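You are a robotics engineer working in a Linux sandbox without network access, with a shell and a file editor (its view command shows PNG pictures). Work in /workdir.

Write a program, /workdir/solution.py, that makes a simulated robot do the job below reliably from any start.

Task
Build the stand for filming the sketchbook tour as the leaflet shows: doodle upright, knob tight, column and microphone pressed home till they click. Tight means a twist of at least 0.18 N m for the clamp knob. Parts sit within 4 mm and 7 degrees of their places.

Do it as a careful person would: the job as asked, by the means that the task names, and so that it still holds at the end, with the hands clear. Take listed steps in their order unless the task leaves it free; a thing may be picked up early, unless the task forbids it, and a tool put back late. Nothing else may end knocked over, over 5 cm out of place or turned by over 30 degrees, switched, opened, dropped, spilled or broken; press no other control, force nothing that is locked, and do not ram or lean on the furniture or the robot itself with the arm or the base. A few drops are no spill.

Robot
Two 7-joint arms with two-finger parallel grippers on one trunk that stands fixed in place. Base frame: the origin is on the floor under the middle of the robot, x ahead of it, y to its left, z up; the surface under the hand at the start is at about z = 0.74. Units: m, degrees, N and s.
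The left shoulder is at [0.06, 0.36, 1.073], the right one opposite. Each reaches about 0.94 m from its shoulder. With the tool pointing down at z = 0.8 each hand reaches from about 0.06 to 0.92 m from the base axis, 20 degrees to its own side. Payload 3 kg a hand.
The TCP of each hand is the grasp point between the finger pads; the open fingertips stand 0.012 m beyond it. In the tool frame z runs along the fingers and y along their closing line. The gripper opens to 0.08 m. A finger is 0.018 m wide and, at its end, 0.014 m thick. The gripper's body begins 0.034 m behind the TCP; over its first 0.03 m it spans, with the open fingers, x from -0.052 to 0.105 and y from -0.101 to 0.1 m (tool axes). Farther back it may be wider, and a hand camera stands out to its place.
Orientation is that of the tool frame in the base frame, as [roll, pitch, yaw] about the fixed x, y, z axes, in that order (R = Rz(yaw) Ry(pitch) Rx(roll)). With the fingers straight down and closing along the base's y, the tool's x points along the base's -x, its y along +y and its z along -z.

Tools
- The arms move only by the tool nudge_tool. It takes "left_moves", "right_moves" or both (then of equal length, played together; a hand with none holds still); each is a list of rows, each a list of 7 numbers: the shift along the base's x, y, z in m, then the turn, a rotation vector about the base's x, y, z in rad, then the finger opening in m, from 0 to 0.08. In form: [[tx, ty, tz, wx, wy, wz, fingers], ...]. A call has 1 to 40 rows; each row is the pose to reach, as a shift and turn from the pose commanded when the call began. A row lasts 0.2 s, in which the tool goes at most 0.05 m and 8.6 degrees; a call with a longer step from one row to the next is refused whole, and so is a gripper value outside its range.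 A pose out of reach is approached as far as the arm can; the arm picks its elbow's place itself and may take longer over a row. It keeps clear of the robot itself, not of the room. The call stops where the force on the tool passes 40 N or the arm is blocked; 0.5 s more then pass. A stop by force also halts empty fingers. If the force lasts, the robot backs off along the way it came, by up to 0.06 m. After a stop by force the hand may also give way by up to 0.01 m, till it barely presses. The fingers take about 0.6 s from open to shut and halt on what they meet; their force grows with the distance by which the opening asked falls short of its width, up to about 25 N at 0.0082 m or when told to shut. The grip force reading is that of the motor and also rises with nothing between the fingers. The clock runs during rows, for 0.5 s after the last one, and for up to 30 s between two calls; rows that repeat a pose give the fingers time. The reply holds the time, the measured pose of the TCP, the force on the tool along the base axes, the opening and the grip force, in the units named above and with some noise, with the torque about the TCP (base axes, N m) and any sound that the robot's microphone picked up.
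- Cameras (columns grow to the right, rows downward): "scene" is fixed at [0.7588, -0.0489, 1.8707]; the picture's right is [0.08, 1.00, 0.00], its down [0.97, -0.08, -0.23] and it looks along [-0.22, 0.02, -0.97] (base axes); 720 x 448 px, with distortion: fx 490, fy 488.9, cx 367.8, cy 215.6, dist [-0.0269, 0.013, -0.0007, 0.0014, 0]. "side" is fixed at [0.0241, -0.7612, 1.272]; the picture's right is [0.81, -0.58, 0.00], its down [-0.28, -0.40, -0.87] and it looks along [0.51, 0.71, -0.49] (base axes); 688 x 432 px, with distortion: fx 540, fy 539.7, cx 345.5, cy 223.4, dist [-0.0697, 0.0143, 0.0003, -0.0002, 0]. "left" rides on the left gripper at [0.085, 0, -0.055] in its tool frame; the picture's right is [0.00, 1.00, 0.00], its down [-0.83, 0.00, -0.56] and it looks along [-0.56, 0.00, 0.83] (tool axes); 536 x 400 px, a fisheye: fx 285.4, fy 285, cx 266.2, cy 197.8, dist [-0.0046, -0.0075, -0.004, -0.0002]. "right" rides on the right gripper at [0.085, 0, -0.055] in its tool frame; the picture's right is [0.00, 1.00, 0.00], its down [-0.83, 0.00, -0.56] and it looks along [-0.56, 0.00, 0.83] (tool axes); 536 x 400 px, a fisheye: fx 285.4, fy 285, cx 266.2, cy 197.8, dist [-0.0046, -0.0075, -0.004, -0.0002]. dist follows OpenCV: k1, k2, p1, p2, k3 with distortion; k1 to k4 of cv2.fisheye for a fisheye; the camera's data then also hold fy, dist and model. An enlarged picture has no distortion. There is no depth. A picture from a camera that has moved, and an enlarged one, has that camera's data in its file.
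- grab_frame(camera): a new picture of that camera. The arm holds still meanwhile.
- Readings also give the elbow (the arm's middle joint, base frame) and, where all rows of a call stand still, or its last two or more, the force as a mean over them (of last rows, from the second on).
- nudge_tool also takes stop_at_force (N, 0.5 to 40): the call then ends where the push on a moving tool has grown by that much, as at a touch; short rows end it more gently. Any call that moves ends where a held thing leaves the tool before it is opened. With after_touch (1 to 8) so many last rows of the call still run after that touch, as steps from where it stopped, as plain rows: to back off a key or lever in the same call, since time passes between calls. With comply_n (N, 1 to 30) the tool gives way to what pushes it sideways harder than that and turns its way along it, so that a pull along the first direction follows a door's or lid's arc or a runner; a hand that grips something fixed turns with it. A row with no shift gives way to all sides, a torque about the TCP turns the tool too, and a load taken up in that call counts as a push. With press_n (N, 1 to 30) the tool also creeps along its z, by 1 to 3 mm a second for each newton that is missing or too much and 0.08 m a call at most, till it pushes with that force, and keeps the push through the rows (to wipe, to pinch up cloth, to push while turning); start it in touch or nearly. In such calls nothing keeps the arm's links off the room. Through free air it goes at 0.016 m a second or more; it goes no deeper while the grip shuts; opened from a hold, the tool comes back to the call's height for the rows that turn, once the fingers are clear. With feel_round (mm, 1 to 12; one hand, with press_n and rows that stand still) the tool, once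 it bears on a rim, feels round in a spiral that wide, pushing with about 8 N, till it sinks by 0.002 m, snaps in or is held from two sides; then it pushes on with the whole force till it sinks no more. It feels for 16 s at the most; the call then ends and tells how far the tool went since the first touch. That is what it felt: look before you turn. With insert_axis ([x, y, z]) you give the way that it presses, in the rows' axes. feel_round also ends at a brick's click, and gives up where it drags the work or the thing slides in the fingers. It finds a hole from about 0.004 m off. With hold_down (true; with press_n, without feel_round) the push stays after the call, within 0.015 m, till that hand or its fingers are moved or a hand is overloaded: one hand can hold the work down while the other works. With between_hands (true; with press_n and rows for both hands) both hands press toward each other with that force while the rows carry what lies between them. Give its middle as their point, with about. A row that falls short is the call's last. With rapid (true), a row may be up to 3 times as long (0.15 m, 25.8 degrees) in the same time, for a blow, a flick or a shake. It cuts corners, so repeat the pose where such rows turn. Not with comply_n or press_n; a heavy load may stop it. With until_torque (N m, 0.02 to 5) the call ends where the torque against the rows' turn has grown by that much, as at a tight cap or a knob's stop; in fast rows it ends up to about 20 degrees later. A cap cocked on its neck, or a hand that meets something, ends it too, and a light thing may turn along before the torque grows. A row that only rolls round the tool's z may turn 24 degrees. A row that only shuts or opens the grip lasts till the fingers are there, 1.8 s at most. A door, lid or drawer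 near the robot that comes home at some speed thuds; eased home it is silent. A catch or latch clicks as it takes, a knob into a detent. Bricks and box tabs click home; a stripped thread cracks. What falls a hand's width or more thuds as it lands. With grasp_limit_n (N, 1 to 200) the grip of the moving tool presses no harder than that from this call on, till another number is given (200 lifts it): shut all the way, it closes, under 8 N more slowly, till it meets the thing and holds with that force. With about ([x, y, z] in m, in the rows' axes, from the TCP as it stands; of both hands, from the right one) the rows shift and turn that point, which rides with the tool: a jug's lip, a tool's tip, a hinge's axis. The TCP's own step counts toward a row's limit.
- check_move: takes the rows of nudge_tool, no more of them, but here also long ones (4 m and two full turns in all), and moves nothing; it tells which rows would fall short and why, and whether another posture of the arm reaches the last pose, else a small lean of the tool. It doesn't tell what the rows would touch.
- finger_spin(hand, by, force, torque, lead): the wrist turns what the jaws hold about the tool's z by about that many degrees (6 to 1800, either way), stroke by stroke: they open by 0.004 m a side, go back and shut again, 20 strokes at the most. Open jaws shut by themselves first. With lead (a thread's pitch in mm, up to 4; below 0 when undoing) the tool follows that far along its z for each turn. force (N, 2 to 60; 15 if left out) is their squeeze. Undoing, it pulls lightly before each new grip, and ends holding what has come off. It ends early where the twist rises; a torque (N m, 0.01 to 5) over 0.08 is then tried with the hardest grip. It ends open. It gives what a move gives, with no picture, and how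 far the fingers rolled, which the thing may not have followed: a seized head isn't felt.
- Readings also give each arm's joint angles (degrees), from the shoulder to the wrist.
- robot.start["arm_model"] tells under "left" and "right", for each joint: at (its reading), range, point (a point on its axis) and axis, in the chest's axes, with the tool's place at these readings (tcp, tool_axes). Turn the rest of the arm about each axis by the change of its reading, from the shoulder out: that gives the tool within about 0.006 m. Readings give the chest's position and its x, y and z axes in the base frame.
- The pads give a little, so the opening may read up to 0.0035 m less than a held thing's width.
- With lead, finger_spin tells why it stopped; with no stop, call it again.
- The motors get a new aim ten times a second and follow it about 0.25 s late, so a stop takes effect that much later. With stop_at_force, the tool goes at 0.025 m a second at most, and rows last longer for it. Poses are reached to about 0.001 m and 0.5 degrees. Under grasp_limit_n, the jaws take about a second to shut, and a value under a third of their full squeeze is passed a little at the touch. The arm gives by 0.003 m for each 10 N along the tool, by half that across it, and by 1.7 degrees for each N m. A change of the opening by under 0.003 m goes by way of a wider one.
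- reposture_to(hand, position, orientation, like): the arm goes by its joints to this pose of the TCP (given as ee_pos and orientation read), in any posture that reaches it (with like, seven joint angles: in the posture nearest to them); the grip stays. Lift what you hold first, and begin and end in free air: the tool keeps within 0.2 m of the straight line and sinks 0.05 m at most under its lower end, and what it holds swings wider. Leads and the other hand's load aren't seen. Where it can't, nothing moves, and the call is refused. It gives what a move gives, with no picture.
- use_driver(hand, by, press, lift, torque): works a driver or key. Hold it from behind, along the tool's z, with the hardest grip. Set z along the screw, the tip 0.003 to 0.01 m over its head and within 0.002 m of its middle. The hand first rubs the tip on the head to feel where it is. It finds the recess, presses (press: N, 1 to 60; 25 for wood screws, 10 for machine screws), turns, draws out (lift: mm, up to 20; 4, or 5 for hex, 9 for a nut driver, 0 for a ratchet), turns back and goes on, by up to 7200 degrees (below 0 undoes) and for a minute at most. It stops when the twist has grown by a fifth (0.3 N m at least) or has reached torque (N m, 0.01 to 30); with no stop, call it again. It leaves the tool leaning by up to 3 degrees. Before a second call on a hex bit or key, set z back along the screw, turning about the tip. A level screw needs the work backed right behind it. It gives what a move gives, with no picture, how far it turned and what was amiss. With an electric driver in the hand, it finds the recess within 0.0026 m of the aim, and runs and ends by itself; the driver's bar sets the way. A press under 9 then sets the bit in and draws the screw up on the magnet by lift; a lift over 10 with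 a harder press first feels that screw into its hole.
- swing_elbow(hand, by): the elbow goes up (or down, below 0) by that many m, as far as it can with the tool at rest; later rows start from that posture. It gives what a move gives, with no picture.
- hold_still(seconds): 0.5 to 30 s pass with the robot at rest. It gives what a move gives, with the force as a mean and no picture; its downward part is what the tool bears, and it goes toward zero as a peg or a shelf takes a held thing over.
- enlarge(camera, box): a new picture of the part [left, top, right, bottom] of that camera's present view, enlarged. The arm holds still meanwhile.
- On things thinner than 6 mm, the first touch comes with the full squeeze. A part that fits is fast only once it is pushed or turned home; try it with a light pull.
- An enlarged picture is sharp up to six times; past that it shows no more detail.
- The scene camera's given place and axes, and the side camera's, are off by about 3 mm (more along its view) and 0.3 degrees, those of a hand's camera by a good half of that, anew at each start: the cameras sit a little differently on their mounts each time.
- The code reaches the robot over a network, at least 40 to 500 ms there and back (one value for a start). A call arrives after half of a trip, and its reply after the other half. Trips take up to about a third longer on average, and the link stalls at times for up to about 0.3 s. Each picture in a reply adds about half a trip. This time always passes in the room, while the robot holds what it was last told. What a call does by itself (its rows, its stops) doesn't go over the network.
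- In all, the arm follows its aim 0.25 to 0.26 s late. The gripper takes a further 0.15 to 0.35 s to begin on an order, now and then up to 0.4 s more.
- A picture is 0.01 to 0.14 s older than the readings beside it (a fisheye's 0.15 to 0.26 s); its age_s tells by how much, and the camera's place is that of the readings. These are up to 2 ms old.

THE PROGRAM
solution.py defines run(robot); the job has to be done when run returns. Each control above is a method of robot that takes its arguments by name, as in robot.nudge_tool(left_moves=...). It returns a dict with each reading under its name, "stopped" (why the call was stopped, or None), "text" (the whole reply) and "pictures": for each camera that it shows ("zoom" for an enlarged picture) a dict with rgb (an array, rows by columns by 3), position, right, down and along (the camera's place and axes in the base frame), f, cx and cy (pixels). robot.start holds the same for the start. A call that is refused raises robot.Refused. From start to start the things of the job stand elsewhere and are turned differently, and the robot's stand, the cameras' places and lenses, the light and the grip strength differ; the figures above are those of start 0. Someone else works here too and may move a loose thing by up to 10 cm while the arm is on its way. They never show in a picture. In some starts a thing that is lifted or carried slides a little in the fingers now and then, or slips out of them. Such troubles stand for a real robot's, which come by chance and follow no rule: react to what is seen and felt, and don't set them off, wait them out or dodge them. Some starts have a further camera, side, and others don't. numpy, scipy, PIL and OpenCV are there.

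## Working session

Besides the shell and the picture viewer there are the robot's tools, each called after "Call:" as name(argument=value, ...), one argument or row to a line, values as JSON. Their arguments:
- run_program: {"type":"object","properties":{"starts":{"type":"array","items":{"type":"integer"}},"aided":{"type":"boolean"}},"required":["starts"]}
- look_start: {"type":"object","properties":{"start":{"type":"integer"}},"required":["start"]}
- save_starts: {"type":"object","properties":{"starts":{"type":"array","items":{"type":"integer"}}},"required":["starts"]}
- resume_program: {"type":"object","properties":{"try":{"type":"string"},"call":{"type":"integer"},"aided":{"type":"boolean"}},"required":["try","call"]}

Start 0 reads:
time: 0.0
left_ee_pos: [0.507, 0.1541, 1.0424]
left_orientation: [180.0, 0.0, 180.0]
left_wrist_force: [-0.3, 0.6, 0.3]
left_ft_torque: [-0.03, 0.01, -0.02]
left_opening: 0.0802
left_finger_force: 0.2
left_joint angles: [19.3, -7.6, 5.3, 131.8, 0.8, 55.8, 24.1]
left_elbow: [0.0946, 0.3392, 1.398]
right_ee_pos: [0.5154, -0.2908, 1.0001]
right_orientation: [180.0, 0.0, -180.0]
right_wrist_force: [0.3, -0.4, 0.7]
right_ft_torque: [-0.01, 0.0, 0.02]
right_opening: 0.0803
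right_finger_force: 0.0
right_joint angles: [4.1, -9.5, 4.5, 140.7, 1.0, 48.7, 7.9]
right_elbow: [0.0904, -0.3537, 1.3997]
chest position: [0.0, 0.0, 1.0731]
chest axes: [[1.0, 0.0004, 0.0], [-0.0004, 1.0, 0.0], [0.0, 0.0, 1.0]]
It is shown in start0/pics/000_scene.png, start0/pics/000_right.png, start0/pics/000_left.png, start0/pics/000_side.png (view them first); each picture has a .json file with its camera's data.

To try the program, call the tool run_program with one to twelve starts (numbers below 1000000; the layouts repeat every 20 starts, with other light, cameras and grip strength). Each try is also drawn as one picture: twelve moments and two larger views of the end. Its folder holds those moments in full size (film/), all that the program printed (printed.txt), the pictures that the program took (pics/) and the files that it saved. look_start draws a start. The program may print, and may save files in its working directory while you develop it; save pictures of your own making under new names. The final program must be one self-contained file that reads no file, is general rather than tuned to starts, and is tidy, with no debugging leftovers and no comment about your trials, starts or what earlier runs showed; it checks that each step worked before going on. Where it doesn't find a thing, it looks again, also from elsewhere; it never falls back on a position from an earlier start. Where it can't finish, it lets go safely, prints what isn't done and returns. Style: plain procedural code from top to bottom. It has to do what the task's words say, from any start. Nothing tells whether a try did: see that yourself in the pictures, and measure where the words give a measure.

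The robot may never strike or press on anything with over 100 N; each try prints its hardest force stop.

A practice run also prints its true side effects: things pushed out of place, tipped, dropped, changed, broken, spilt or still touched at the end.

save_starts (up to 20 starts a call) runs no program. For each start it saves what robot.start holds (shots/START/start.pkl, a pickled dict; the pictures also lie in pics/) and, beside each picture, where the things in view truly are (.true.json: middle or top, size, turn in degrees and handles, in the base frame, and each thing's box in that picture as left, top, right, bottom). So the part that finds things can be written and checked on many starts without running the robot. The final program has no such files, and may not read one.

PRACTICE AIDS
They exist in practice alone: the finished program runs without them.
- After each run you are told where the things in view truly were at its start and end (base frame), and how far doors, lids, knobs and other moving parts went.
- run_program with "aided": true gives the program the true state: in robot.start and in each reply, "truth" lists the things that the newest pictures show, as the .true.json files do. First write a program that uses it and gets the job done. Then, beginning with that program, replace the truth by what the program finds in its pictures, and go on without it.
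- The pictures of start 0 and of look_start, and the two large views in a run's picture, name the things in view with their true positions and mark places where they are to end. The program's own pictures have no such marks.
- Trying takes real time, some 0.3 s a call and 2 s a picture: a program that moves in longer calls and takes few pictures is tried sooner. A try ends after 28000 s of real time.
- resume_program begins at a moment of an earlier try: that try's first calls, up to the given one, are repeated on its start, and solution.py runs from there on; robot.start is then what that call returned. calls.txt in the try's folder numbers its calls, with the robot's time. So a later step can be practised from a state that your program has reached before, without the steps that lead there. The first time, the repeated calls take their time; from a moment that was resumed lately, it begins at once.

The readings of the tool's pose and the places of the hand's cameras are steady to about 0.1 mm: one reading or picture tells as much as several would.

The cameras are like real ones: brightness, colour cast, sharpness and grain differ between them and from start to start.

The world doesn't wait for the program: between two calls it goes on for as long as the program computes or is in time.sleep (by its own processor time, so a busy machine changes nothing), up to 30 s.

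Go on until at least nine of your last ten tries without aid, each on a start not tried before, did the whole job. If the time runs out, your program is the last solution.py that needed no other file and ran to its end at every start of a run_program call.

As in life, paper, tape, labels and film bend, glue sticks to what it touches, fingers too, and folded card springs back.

```bash
cd /workdir; ls -laR . | head -50; cat start0/pics/*.json; nproc; free -g
```

```text
.:
total 16
drwxr-xr-x  4 agent agent 4096 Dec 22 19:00 .
drwxr-xr-x 22 root  root  4096 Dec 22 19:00 ..
drwxr-xr-x  2 agent agent 4096 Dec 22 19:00 pics
drwxr-xr-x  3 agent agent 4096 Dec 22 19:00 start0

./pics:
total 8
drwxr-xr-x 2 agent agent 4096 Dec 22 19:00 .
drwxr-xr-x 4 agent agent 4096 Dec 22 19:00 ..

./start0:
total 12
drwxr-xr-x 3 agent agent 4096 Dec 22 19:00 .
drwxr-xr-x 4 agent agent 4096 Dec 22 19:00 ..
drwxr-xr-x 2 agent agent 4096 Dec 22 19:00 pics

./start0/pics:
total 1476
drwxr-xr-x 2 agent agent   4096 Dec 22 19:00 .
drwxr-xr-x 3 agent agent   4096 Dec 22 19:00 ..
-rw-r--r-- 1 agent agent    273 Jan  1  1970 000_left.json
-rw-r--r-- 1 agent agent 308115 Jan  1  1970 000_left.png
-rw-r--r-- 1 agent agent    274 Jan  1  1970 000_right.json
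-rw-r--r-- 1 agent agent 310571 Jan  1  1970 000_right.png
-rw-r--r-- 1 agent agent    274 Jan  1  1970 000_scene.json
-rw-r--r-- 1 agent agent 425926 Jan  1  1970 000_scene.png
-rw-r--r-- 1 agent agent    274 Jan  1  1970 000_side.json
-rw-r--r-- 1 agent agent 435905 Jan  1  1970 000_side.png
{"position": [0.4216, 0.1547, 1.0973], "right": [-0.0021, 1.0, -0.0001], "down": [0.8275, 0.0018, 0.5615], "along": [0.5615, 0.001, -0.8275], "f": 285.4, "cx": 266.2, "cy": 197.8, "fy": 285.0, "dist": [-0.0046, -0.0075, -0.004, -0.0002], "model": "fisheye", "age_s": 0.232}{"position": [0.4306, -0.2914, 1.0552], "right": [-0.0022, 1.0, 0.0001], "down": [0.8275, 0.0017, 0.5614], "along": [0.5614, 0.0014, -0.8275], "f": 285.4, "cx": 266.2, "cy": 197.8, "fy": 285.0, "dist": [-0.0046, -0.0075, -0.004, -0.0002], "model": "fisheye", "age_s": 0.206}{"position": [0.7588, -0.0489, 1.8707], "right": [0.082, 0.9966, 0.0], "down": [0.971, -0.0799, -0.2253], "along": [-0.2246, 0.0185, -0.9743], "f": 490.0, "cx": 367.8, "cy": 215.6, "fy": 488.9, "dist": [-0.0269, 0.013, -0.0007, 0.0014, 0], "model": "radial", "age_s": 0.025}{"position": [0.0241, -0.7612, 1.272], "right": [0.8144, -0.5803, 0.0], "down": [-0.284, -0.3986, -0.872], "along": [0.506, 0.7102, -0.4895], "f": 540.0, "cx": 345.5, "cy": 223.4, "fy": 539.7, "dist": [-0.0697, 0.0143, 0.0003, -0.0002, 0], "model": "radial", "age_s": 0.019}2
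               total        used        free      shared  buff/cache   available
Mem:               3           0           3           0           0           3
Swap:              0           0           0
```

View /workdir/start0/pics/000_scene.png

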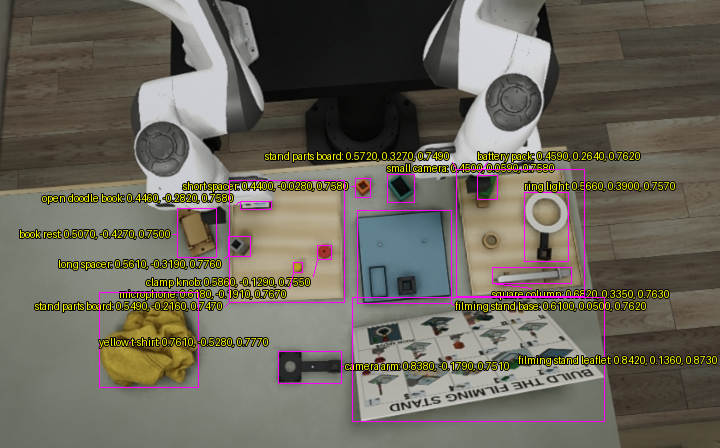

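View /workdir/start0/pics/000_right.png

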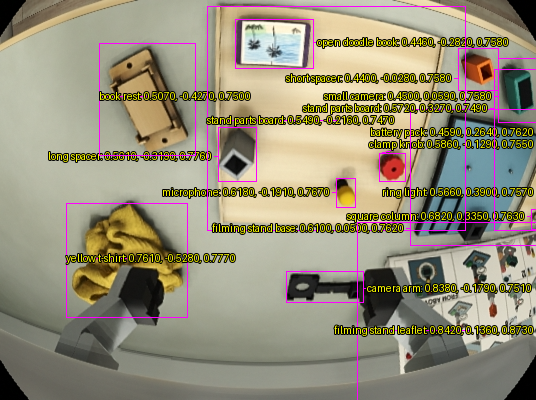

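View /workdir/start0/pics/000_left.png

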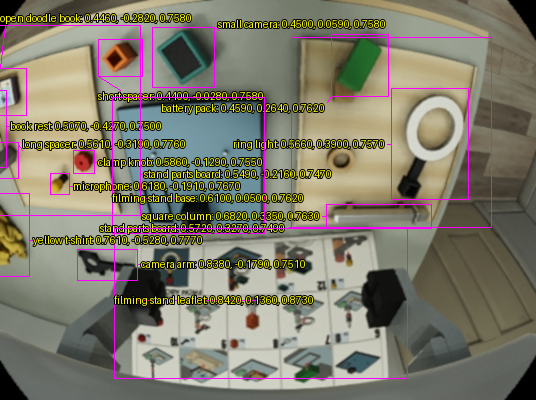

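View /workdir/start0/pics/000_side.png

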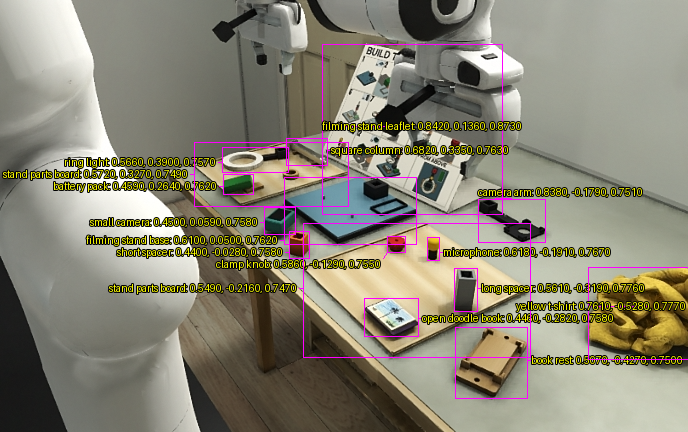

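```bash
cd /workdir; cat > solution.py <<'E'
import numpy as np, pickle
from PIL import Image
def run(robot):
    s=robot.start
    for k,v in s.items():
        if k!='pictures': print(k, v)
    print(dir(robot))
    r=robot.enlarge(camera='scene',box=[350,290,610,430])
    print(r['text'])
    print({k:(v if k!='rgb' else v.shape) for k,v in r['pictures']['zoom'].items()})
    for b in ([350,300,480,425],[470,295,610,420],[350,200,460,310],[450,165,590,300],[170,170,350,305],[270,340,350,395],[345,165,425,215]):
        r=robot.enlarge(camera='scene',box=b)
    r=robot.enlarge(camera='left',box=[110,225,410,385])
    for b in ([280,160,420,250],[220,130,350,210],[340,220,540,400],[470,190,550,245],[260,195,320,265]):
        r=robot.enlarge(camera='side',box=b)
E
```

```text
(no output)
```

Call:
run_program(
  starts=[0],
  aided=true,
)

```text
start 0: the program ran to its end; ended at 4 s after 14 calls; force stops 0; side effects: none; picture: runs/001_start0/film.png
truly, at the start (base frame, m): long spacer middle [0.561, -0.319, 0.776], turned -41.0 degrees; ring light middle [0.566, 0.39, 0.757], turned -102.0 degrees; short spacer middle [0.44, -0.028, 0.758], turned 33.0 degrees; camera arm middle [0.838, -0.179, 0.751], turned -4.0 degrees; small camera middle [0.45, 0.059, 0.758], turned 30.0 degrees; battery pack middle [0.459, 0.264, 0.762], turned -116.0 degrees; book rest middle [0.507, -0.427, 0.75], turned -162.0 degrees; open doodle book middle [0.446, -0.282, 0.758], turned -93.0 degrees; square column middle [0.682, 0.335, 0.763], turned -92.0 degrees; clamp knob middle [0.586, -0.129, 0.755], turned -142.0 degrees; microphone middle [0.618, -0.191, 0.767], turned 24.0 degrees; stand parts board middle [0.549, -0.216, 0.747], turned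 -93.0 degrees; filming stand base middle [0.61, 0.05, 0.762], turned -90.0 degrees; stand parts board middle [0.572, 0.327, 0.749], turned -89.0 degrees; filming stand leaflet middle [0.842, 0.136, 0.873], turned -85.0 degrees; yellow t-shirt middle [0.761, -0.528, 0.777], its own corners (two of the hem, then the upper outer ends) [[0.68, -0.484, 0.742], [0.848, -0.459, 0.752], [0.826, -0.514, 0.741], [0.726, -0.529, 0.741]], the middle of its top edge [0.848, -0.589, 0.746], 19% lying open
truly, at the end (base frame, m): long spacer middle [0.561, -0.319, 0.776], turned -41.0 degrees; ring light middle [0.566, 0.39, 0.757], turned -102.0 degrees; short spacer middle [0.44, -0.028, 0.758], turned 33.0 degrees; camera arm middle [0.838, -0.179, 0.751], turned -4.0 degrees; small camera middle [0.45, 0.059, 0.758], turned 30.0 degrees; battery pack middle [0.459, 0.264, 0.762], turned -116.0 degrees; book rest middle [0.507, -0.427, 0.75], turned -162.0 degrees; open doodle book middle [0.446, -0.282, 0.758], turned -93.0 degrees; square column middle [0.682, 0.335, 0.763], turned -92.0 degrees; clamp knob middle [0.586, -0.129, 0.755], turned -142.0 degrees; microphone middle [0.618, -0.191, 0.767], turned 24.0 degrees; stand parts board middle [0.549, -0.216, 0.747], turned -93.0 degrees; filming stand base middle [0.61, 0.05, 0.762], turned -90.0 degrees; stand parts board middle [0.572, 0.327, 0.749], turned -89.0 degrees; filming stand leaflet middle [0.842, 0.136, 0.873], turned -85.0 degrees; yellow t-shirt middle [0.761, -0.528, 0.777], its own corners (two of the hem, then the upper outer ends) [[0.68, -0.484, 0.742], [0.848, -0.459, 0.752], [0.826, -0.514, 0.741], [0.726, -0.529, 0.741]], the middle of its top edge [0.848, -0.589, 0.746], 19% lying open
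, 0.777], 'corners': [[0.655, -0.482, 0.752], [0.69, -0.569, 0.774], [0.839, -0.614, 0.742], [0.848, -0.459, 0.752]], 'top_z': 0.854, 'own_corners': [[0.68, -0.484, 0.742], [0.848, -0.459, 0.752], [0.826, -0.514, 0.741], [0.726, -0.529, 0.741]], 'lies_open': 0.19, 'neck': [0.848, -0.589, 0.746]}]
arm_model {'left': {'at': [19.32, -7.57, 5.32, 131.77, 0.84, 55.76, 24.14], 'range': [[-164.0, 164.0], [-99.0, 99.0], [-164.0, 164.0], [6.0, 174.0], [-164.0, 164.0], [-33.0, 179.0], [-209.0, 119.0]], 'point': [[0.06, 0.36, 0.0], [0.06, 0.36, 0.0], [0.0207, 0.3738, 0.3132], [0.095, 0.3396, 0.3241], [0.4267, 0.1898, 0.1762], [0.4267, 0.1898, 0.1762], [0.507, 0.1539, 0.0692]], 'axis': [[0.0, 0.0, -1.0], [0.3308, 0.9437, 0.0], [0.1243, -0.0436, -0.9913], [0.4161, 0.9092, 0.0122], [-0.7546, 0.3378, 0.5626], [0.4086, 0.9127, 0.0], [-0.0001, 0.0, 1.0]], 'slides': [False, False, False, False, False, False, False], 'tcp': [0.507, 0.1539, -0.0308], 'tool_axes': [[-1.0, -0.0004, -0.0001], [-0.0004, 1.0, 0.0], [0.0001, 0.0, -1.0]]}, 'right': {'at': [4.09, -9.5, 4.5, 140.73, 0.99, 48.74, 7.86], 'range': [[-164.0, 164.0], [-99.0, 99.0], [-164.0, 164.0], [6.0, 174.0], [-164.0, 164.0], [-33.0, 179.0], [-209.0, 119.0]], 'point': [[0.06, -0.36, 0.0], [0.06, -0.36, 0.0], [0.008, -0.3637, 0.3117], [0.0884, -0.3515, 0.3252], [0.4281, -0.303, 0.134], [0.4281, -0.303, 0.134], [0.5152, -0.291, 0.027]], 'axis': [[0.0, 0.0, 1.0], [-0.0713, 0.9975, 0.0], [-0.1646, -0.0118, 0.9863], [-0.1483, 0.9889, -0.013], [0.7447, 0.1031, -0.6594], [-0.1371, 0.9906, 0.0], [0.0, 0.0, -1.0]], 'slides': [False, False, False, False, False, False, False], 'tcp': [0.5152, -0.291, -0.073], 'tool_axes': [[-1.0, -0.0004, 0.0], [-0.0004, 1.0, 0.0], [0.0, 0.0, -1.0]]}}
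['Refused', '__class__', '__delattr__', '__dict__', '__dir__', '__doc__', '__eq__', '__firstlineno__', '__format__', '__ge__', '__getattr__', '__getattribute__', '__getstate__', '__gt__', '__hash__', '__init__', '__init_subclass__', '__le__', '__lt__', '__module__', '__ne__', '__new__', '__reduce__', '__reduce_ex__', '__repr__', '__setattr__', '__sizeof__', '__static_attributes__', '__str__', '__subclasshook__', '__weakref__', '_answer', '_n', 'start']
2.75 times; it has an f, cx and cy of its own
{'position': array([ 0.7588, -0.0489,  1.8707]), 'right': array([0.082 , 0.9966, 0.    ]), 'down': array([ 0.971 , -0.0799, -0.2253]), 'along': array([-0.2246,  0.0185, -0.9743]), 'f': 1346.2, 'cx': 49.4, 'cy': -175.7, 'age_s': 0.041, 'rgb': (450, 720, 3)}
```

Call:
save_starts(
  starts=[0,1,2,3,4,5,6,7,8,9,10,11,12,13,14,15,16,17,18,19],
)

```text
shots/0: start.pkl, pics/000_scene.true.json, pics/000_right.true.json, pics/000_left.true.json, pics/000_side.true.json
shots/1: start.pkl, pics/000_scene.true.json, pics/000_right.true.json, pics/000_left.true.json, pics/000_side.true.json
shots/2: start.pkl, pics/000_scene.true.json, pics/000_right.true.json, pics/000_left.true.json, pics/000_side.true.json
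shots/3: start.pkl, pics/000_scene.true.json, pics/000_right.true.json, pics/000_left.true.json, pics/000_side.true.json
shots/4: start.pkl, pics/000_scene.true.json, pics/000_right.true.json, pics/000_left.true.json, pics/000_side.true.json
shots/5: start.pkl, pics/000_scene.true.json, pics/000_right.true.json, pics/000_left.true.json, pics/000_side.true.json
shots/6: start.pkl, pics/000_scene.true.json, pics/000_right.true.json, pics/000_left.true.json, pics/000_side.true.json
shots/7: start.pkl, pics/000_scene.true.json, pics/000_right.true.json, pics/000_left.true.json, pics/000_side.true.json
shots/8: start.pkl, pics/000_scene.true.json, pics/000_right.true.json, pics/000_left.true.json, pics/000_side.true.json
shots/9: start.pkl, pics/000_scene.true.json, pics/000_right.true.json, pics/000_left.true.json, pics/000_side.true.json
shots/10: start.pkl, pics/000_scene.true.json, pics/000_right.true.json, pics/000_left.true.json, pics/000_side.true.json
shots/11: start.pkl, pics/000_scene.true.json, pics/000_right.true.json, pics/000_left.true.json, pics/000_side.true.json
shots/12: start.pkl, pics/000_scene.true.json, pics/000_right.true.json, pics/000_left.true.json, pics/000_side.true.json
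shots/13: start.pkl, pics/000_scene.true.json, pics/000_right.true.json, pics/000_left.true.json, pics/000_side.true.json
shots/14: start.pkl, pics/000_scene.true.json, pics/000_right.true.json, pics/000_left.true.json, pics/000_side.true.json
shots/15: start.pkl, pics/000_scene.true.json, pics/000_right.true.json, pics/000_left.true.json, pics/000_side.true.json
shots/16: start.pkl, pics/000_scene.true.json, pics/000_right.true.json, pics/000_left.true.json, pics/000_side.true.json
shots/17: start.pkl, pics/000_scene.true.json, pics/000_right.true.json, pics/000_left.true.json, pics/000_side.true.json
shots/18: start.pkl, pics/000_scene.true.json, pics/000_right.true.json, pics/000_left.true.json, pics/000_side.true.json
shots/19: start.pkl, pics/000_scene.true.json, pics/000_right.true.json, pics/000_left.true.json, pics/000_side.true.json
```

```bash
cd /workdir; ls -R runs/001_start0 shots/0; cat runs/001_start0/printed.txt | head -c 9000; cat runs/001_start0/calls.txt; echo; cat shots/0/pics/000_scene.true.json
```

```text
runs/001_start0:
calls.txt
film
film.png
pics
printed.txt
solution.py

runs/001_start0/film:
00_0s.png
01_0s.png
02_0s.png
03_0s.png
04_0s.png
05_0s.png
06_4s.png
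07_4s.png
08_4s.png
09_4s.png
10_4s.png
11_4s.png

runs/001_start0/pics:
000_left.json
000_left.png
000_right.json
000_right.png
000_scene.json
000_scene.png
000_side.json
000_side.png
001_zoom.json
001_zoom.png
002_zoom.json
002_zoom.png
003_zoom.json
003_zoom.png
004_zoom.json
004_zoom.png
005_zoom.json
005_zoom.png
006_zoom.json
006_zoom.png
007_zoom.json
007_zoom.png
008_zoom.json
008_zoom.png
009_zoom.json
009_zoom.png
010_zoom.json
010_zoom.png
011_zoom.json
011_zoom.png
012_zoom.json
012_zoom.png
013_zoom.json
013_zoom.png
014_zoom.json
014_zoom.png

shots/0:
pics
start.pkl

shots/0/pics:
000_left.json
000_left.png
000_left.true.json
000_right.json
000_right.png
000_right.true.json
000_scene.json
000_scene.png
000_scene.true.json
000_side.json
000_side.png
000_side.true.json
stopped None
text time: 0.0
left_ee_pos: [0.507, 0.1541, 1.0424]
left_orientation: [180.0, 0.0, 180.0]
left_wrist_force: [-0.3, 0.6, 0.3]
left_ft_torque: [-0.03, 0.01, -0.02]
left_opening: 0.0802
left_finger_force: 0.2
left_joint angles: [19.3, -7.6, 5.3, 131.8, 0.8, 55.8, 24.1]
left_elbow: [0.0946, 0.3392, 1.398]
right_ee_pos: [0.5154, -0.2908, 1.0001]
right_orientation: [180.0, 0.0, -180.0]
right_wrist_force: [0.3, -0.4, 0.7]
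right_ft_torque: [-0.01, 0.0, 0.02]
right_opening: 0.0803
right_finger_force: 0.0
right_joint angles: [4.1, -9.5, 4.5, 140.7, 1.0, 48.7, 7.9]
right_elbow: [0.0904, -0.3537, 1.3997]
chest position: [0.0, 0.0, 1.0731]
chest axes: [[1.0, 0.0004, 0.0], [-0.0004, 1.0, 0.0], [0.0, 0.0, 1.0]]
time 0.0
left_ee_pos [0.507, 0.1541, 1.0424]
left_orientation [180.0, 0.0, 180.0]
left_wrist_force [-0.3, 0.6, 0.3]
left_ft_torque [-0.03, 0.01, -0.02]
left_opening 0.0802
left_finger_force 0.2
left_joint angles [19.3, -7.6, 5.3, 131.8, 0.8, 55.8, 24.1]
left_elbow [0.0946, 0.3392, 1.398]
right_ee_pos [0.5154, -0.2908, 1.0001]
right_orientation [180.0, 0.0, -180.0]
right_wrist_force [0.3, -0.4, 0.7]
right_ft_torque [-0.01, 0.0, 0.02]
right_opening 0.0803
right_finger_force 0.0
right_joint angles [4.1, -9.5, 4.5, 140.7, 1.0, 48.7, 7.9]
right_elbow [0.0904, -0.3537, 1.3997]
chest position [0.0, 0.0, 1.0731]
chest axes [[1.0, 0.0004, 0.0], [-0.0004, 1.0, 0.0], [0.0, 0.0, 1.0]]
truth [{'name': 'long spacer', 'centre': [0.561, -0.319, 0.776], 'size': [0.026, 0.026, 0.06], 'yaw': -41.0, 'tilt': 0, 'foot_top_z': [0.746, 0.806]}, {'name': 'ring light', 'centre': [0.566, 0.39, 0.757], 'size': [0.1, 0.163, 0.022], 'yaw': -102.0, 'tilt': 0, 'foot_top_z': [0.746, 0.768]}, {'name': 'short spacer', 'centre': [0.44, -0.028, 0.758], 'size': [0.026, 0.026, 0.035], 'yaw': 33.0, 'tilt': 0, 'foot_top_z': [0.74, 0.775]}, {'name': 'camera arm', 'centre': [0.838, -0.179, 0.751], 'size': [0.066, 0.138, 0.022], 'yaw': -4.0, 'tilt': 0, 'foot_top_z': [0.74, 0.762]}, {'name': 'small camera', 'centre': [0.45, 0.059, 0.758], 'size': [0.056, 0.04, 0.037], 'yaw': 30.0, 'tilt': 0, 'foot_top_z': [0.74, 0.777]}, {'name': 'battery pack', 'centre': [0.459, 0.264, 0.762], 'size': [0.03, 0.064, 0.02], 'yaw': -116.0, 'tilt': 14,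 'foot_top_z': [0.744, 0.78]}, {'name': 'book rest', 'centre': [0.507, -0.427, 0.75], 'size': [0.118, 0.058, 0.021], 'yaw': -162.0, 'tilt': 0, 'foot_top_z': [0.74, 0.761]}, {'name': 'open doodle book', 'centre': [0.446, -0.282, 0.758], 'size': [0.074, 0.049, 0.007], 'yaw': -93.0, 'tilt': 0, 'foot_top_z': [0.755, 0.761]}, {'name': 'square column', 'centre': [0.682, 0.335, 0.763], 'size': [0.026, 0.026, 0.179], 'yaw': -92.0, 'tilt': 90, 'foot_top_z': [0.75, 0.776]}, {'name': 'clamp knob', 'centre': [0.586, -0.129, 0.755], 'size': [0.032, 0.032, 0.018], 'yaw': -142.0, 'tilt': 0, 'foot_top_z': [0.746, 0.764]}, {'name': 'microphone', 'centre': [0.618, -0.191, 0.767], 'size': [0.021, 0.021, 0.042], 'yaw': 24.0, 'tilt': 0, 'foot_top_z': [0.746, 0.788]}, {'name': 'stand parts board', 'centre': [0.549, -0.216, 0.747], 'size': [0.26, 0.28, 0.015], 'yaw': -93.0, 'tilt': 0, 'foot_top_z': [0.74, 0.755]}, {'name': 'filming stand base', 'centre': [0.61, 0.05, 0.762], 'size': [0.2, 0.2, 0.044], 'yaw': -90.0, 'tilt': 0, 'foot_top_z': [0.74, 0.784]}, {'name': 'stand parts board', 'centre': [0.572, 0.327, 0.749], 'size': [0.26, 0.28, 0.018], 'yaw': -89.0, 'tilt': 0, 'foot_top_z': [0.74, 0.758]}, {'name': 'filming stand leaflet', 'centre': [0.842, 0.136, 0.873], 'size': [0.42, 0.193, 0.265], 'yaw': -85.0, 'tilt': 0, 'foot_top_z': [0.74, 1.005]}, {'name': 'yellow t-shirt', 'centre': [0.761, -0.528, 0.777], 'corners': [[0.655, -0.482, 0.752], [0.69, -0.569, 0.774], [0.839, -0.614, 0.742], [0.848, -0.459, 0.752]], 'top_z': 0.854, 'own_corners': [[0.68, -0.484, 0.742], [0.848, -0.459, 0.752], [0.826, -0.514, 0.741], [0.726, -0.529, 0.741]], 'lies_open': 0.19, 'neck': [0.848, -0.589, 0.746]}]
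arm_model {'left': {'at': [19.32, -7.57, 5.32, 131.77, 0.84, 55.76, 24.14], 'range': [[-164.0, 164.0], [-99.0, 99.0], [-164.0, 164.0], [6.0, 174.0], [-164.0, 164.0], [-33.0, 179.0], [-209.0, 119.0]], 'point': [[0.06, 0.36, 0.0], [0.06, 0.36, 0.0], [0.0207, 0.3738, 0.3132], [0.095, 0.3396, 0.3241], [0.4267, 0.1898, 0.1762], [0.4267, 0.1898, 0.1762], [0.507, 0.1539, 0.0692]], 'axis': [[0.0, 0.0, -1.0], [0.3308, 0.9437, 0.0], [0.1243, -0.0436, -0.9913], [0.4161, 0.9092, 0.0122], [-0.7546, 0.3378, 0.5626], [0.4086, 0.9127, 0.0], [-0.0001, 0.0, 1.0]], 'slides': [False, False, False, False, False, False, False], 'tcp': [0.507, 0.1539, -0.0308], 'tool_axes': [[-1.0, -0.0004, -0.0001], [-0.0004, 1.0, 0.0], [0.0001, 0.0, -1.0]]}, 'right': {'at': [4.09, -9.5, 4.5, 140.73, 0.99, 48.74, 7.86], 'range': [[-164.0, 164.0], [-99.0, 99.0], [-164.0, 164.0], [6.0, 174.0], [-164.0, 164.0], [-33.0, 179.0], [-209.0, 119.0]], 'point': [[0.06, -0.36, 0.0], [0.06, -0.36, 0.0], [0.008, -0.3637, 0.3117], [0.0884, -0.3515, 0.3252], [0.4281, -0.303, 0.134], [0.4281, -0.303, 0.134], [0.5152, -0.291, 0.027]], 'axis': [[0.0, 0.0, 1.0], [-0.0713, 0.9975, 0.0], [-0.1646, -0.0118, 0.9863], [-0.1483, 0.9889, -0.013], [0.7447, 0.1031, -0.6594], [-0.1371, 0.9906, 0.0], [0.0, 0.0, -1.0]], 'slides': [False, False, False, False, False, False, False], 'tcp': [0.5152, -0.291, -0.073], 'tool_axes': [[-1.0, -0.0004, 0.0], [-0.0004, 1.0, 0.0], [0.0, 0.0, -1.0]]}}
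['Refused', '__class__', '__delattr__', '__dict__', '__dir__', '__doc__', '__eq__', '__firstlineno__', '__format__', '__ge__', '__getattr__', '__getattribute__', '__getstate__', '__gt__', '__hash__', '__init__', '__init_subclass__', '__le__', '__lt__', '__module__', '__ne__', '__new__', '__reduce__', '__reduce_ex__', '__repr__', '__setattr__', '__sizeof__', '__static_attributes__', '__str__', '__subclasshook__', '__weakref__', '_answer', '_n', 'start']
2.75 times; it has an f, cx and cy of its own
{'position': array([ 0.7588, -0.0489,  1.8707]), 'right': array([0.082 , 0.9966, 0.    ]), 'down': array([ 0.971 , -0.0799, -0.2253]), 'along': array([-0.2246,  0.0185, -0.9743]), 'f': 1346.2, 'cx': 49.4, 'cy': -175.7, 'age_s': 0.041, 'rgb': (450, 720, 3)}
1 0.1 s enlarge
2 0.4 s enlarge
3 0.7 s enlarge
4 1.0 s enlarge
5 1.2 s enlarge
6 1.5 s enlarge
7 1.8 s enlarge
8 2.0 s enlarge
9 2.3 s enlarge
10 2.6 s enlarge
11 2.9 s enlarge
12 3.1 s enlarge
13 3.4 s enlarge
14 3.6 s enlarge

{"time_s": 0.0, "things": [{"name": "long spacer", "centre": [0.561, -0.319, 0.776], "size": [0.026, 0.026, 0.06], "yaw": -41.0, "tilt": 0, "foot_top_z": [0.746, 0.806], "box": [228, 236, 250, 256]}, {"name": "ring light", "centre": [0.566, 0.39, 0.757], "size": [0.1, 0.163, 0.022], "yaw": -102.0, "tilt": 0, "foot_top_z": [0.746, 0.768], "box": [524, 192, 568, 261]}, {"name": "short spacer", "centre": [0.44, -0.028, 0.758], "size": [0.026, 0.026, 0.035], "yaw": 33.0, "tilt": 0, "foot_top_z": [0.74, 0.775], "box": [355, 178, 370, 197]}, {"name": "camera arm", "centre": [0.838, -0.179, 0.751], "size": [0.066, 0.138, 0.022], "yaw": -4.0, "tilt": 0, "foot_top_z": [0.74, 0.762], "box": [278, 351, 341, 383]}, {"name": "small camera", "centre": [0.45, 0.059, 0.758], "size": [0.056, 0.04, 0.037], "yaw": 30.0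, "tilt": 0, "foot_top_z": [0.74, 0.777], "box": [387, 174, 414, 202]}, {"name": "battery pack", "centre": [0.459, 0.264, 0.762], "size": [0.03, 0.064, 0.02], "yaw": -116.0, "tilt": 14, "foot_top_z": [0.744, 0.78], "box": [477, 175, 497, 199]}, {"name": "book rest", "centre": [0.507, -0.427, 0.75], "size": [0.118, 0.058, 0.021], "yaw": -162.0, "tilt": 0, "foot_top_z": [0.74, 0.761], "box": [177, 208, 216, 257]}, {"name": "open doodle book", "centre": [0.446, -0.282, 0.758], "size": [0.074, 0.049, 0.007], "yaw": -93.0, "tilt": 0, "foot_top_z": [0.755, 0.761], "box": [240, 201, 271, 209]}, {"name": "square column", "centre": [0.682, 0.335, 0.763], "size": [0.026, 0.026, 0.179], "yaw": -92.0, "tilt": 90, "foot_top_z": [0.75, 0.776], "box": [492, 267, 571, 283]}, {"name": "clamp knob", "centre": [0.586, -0.129, 0.755], "size": [0.032, 0.032, 0.018], "yaw": -142.0, "tilt": 0, "foot_top_z": [0.746, 0.764], "box": [317, 245, 331, 259]}, {"name": "microphone", "centre": [0.618, -0.191, 0.767], "size": [0.021, 0.021, 0.042], "yaw": 24.0, "tilt": 0, "foot_top_z": [0.746, 0.788], "box": [293, 262, 302, 272]}, {"name": "stand parts board", "centre": [0.549, -0.216, 0.747], "size": [0.26, 0.28, 0.015], "yaw": -93.0, "tilt": 0, "foot_top_z": [0.74, 0.755], "box": [229, 180, 344, 302]}, {"name": "filming stand base", "centre": [0.61, 0.05, 0.762], "size": [0.2, 0.2, 0.044], "yaw": -90.0, "tilt": 0, "foot_top_z": [0.74, 0.784], "box": [357, 210, 451, 303]}, {"name": "stand parts board", "centre": [0.572, 0.327, 0.749], "size": [0.26, 0.28, 0.018], "yaw": -89.0, "tilt": 0, "foot_top_z": [0.74, 0.758], "box": [456, 169, 584, 296]}, {"name": "filming stand leaflet", "centre": [0.842, 0.136, 0.873], "size": [0.42, 0.193, 0.265], "yaw": -85.0, "tilt": 0, "foot_top_z": [0.74, 1.005], "box": [352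, 297, 604, 421]}, {"name": "yellow t-shirt", "centre": [0.761, -0.528, 0.777], "corners": [[0.655, -0.482, 0.752], [0.69, -0.569, 0.774], [0.839, -0.614, 0.742], [0.848, -0.459, 0.752]], "top_z": 0.854, "own_corners": [[0.68, -0.484, 0.742], [0.848, -0.459, 0.752], [0.826, -0.514, 0.741], [0.726, -0.529, 0.741]], "lies_open": 0.19, "neck": [0.848, -0.589, 0.746], "box": [99, 292, 198, 387]}]}
```

```bash
cd /workdir; cat > mont.py <<'E'
import sys
from PIL import Image, ImageDraw
def mont(files,out,cols=2,w=None,label=True):
    ims=[Image.open(f).convert('RGB') if isinstance(f,str) else Image.fromarray(f) for f in files]
    if w: ims=[i.resize((w,int(i.height*w/i.width)),Image.LANCZOS) for i in ims]
    W=max(i.width for i in ims);H=max(i.height for i in ims)
    rows=(len(ims)+cols-1)//cols
    M=Image.new('RGB',(W*cols,H*rows))
    for k,i in enumerate(ims):
        M.paste(i,((k%cols)*W,(k//cols)*H))
        if label: ImageDraw.Draw(M).text(((k%cols)*W+3,(k//cols)*H+3),'/'.join(files[k].split('/')[-3:]) if isinstance(files[k],str) else str(k),fill=(255,255,0))
    M.save(out)
if __name__=='__main__':
    mont(sys.argv[4:],sys.argv[1],int(sys.argv[2]),int(sys.argv[3]) or None)
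E
python3 -c "
from PIL import Image
a=Image.open('runs/001_start0/pics/001_zoom.png').rotate(180).resize((1440,900),Image.LANCZOS);a.save('/tmp/a.png')
a=Image.open('runs/001_start0/pics/009_zoom.png').rotate(180);a.resize((a.width*2,a.height*2),Image.LANCZOS).save('/tmp/b.png')
"
python3 mont.py /tmp/c.png 2 0 runs/001_start0/pics/00[45678]_zoom.png;python3 mont.py /tmp/d.png 2 0 runs/001_start0/pics/01[0-4]_zoom.png
```

```text
(no output)
```

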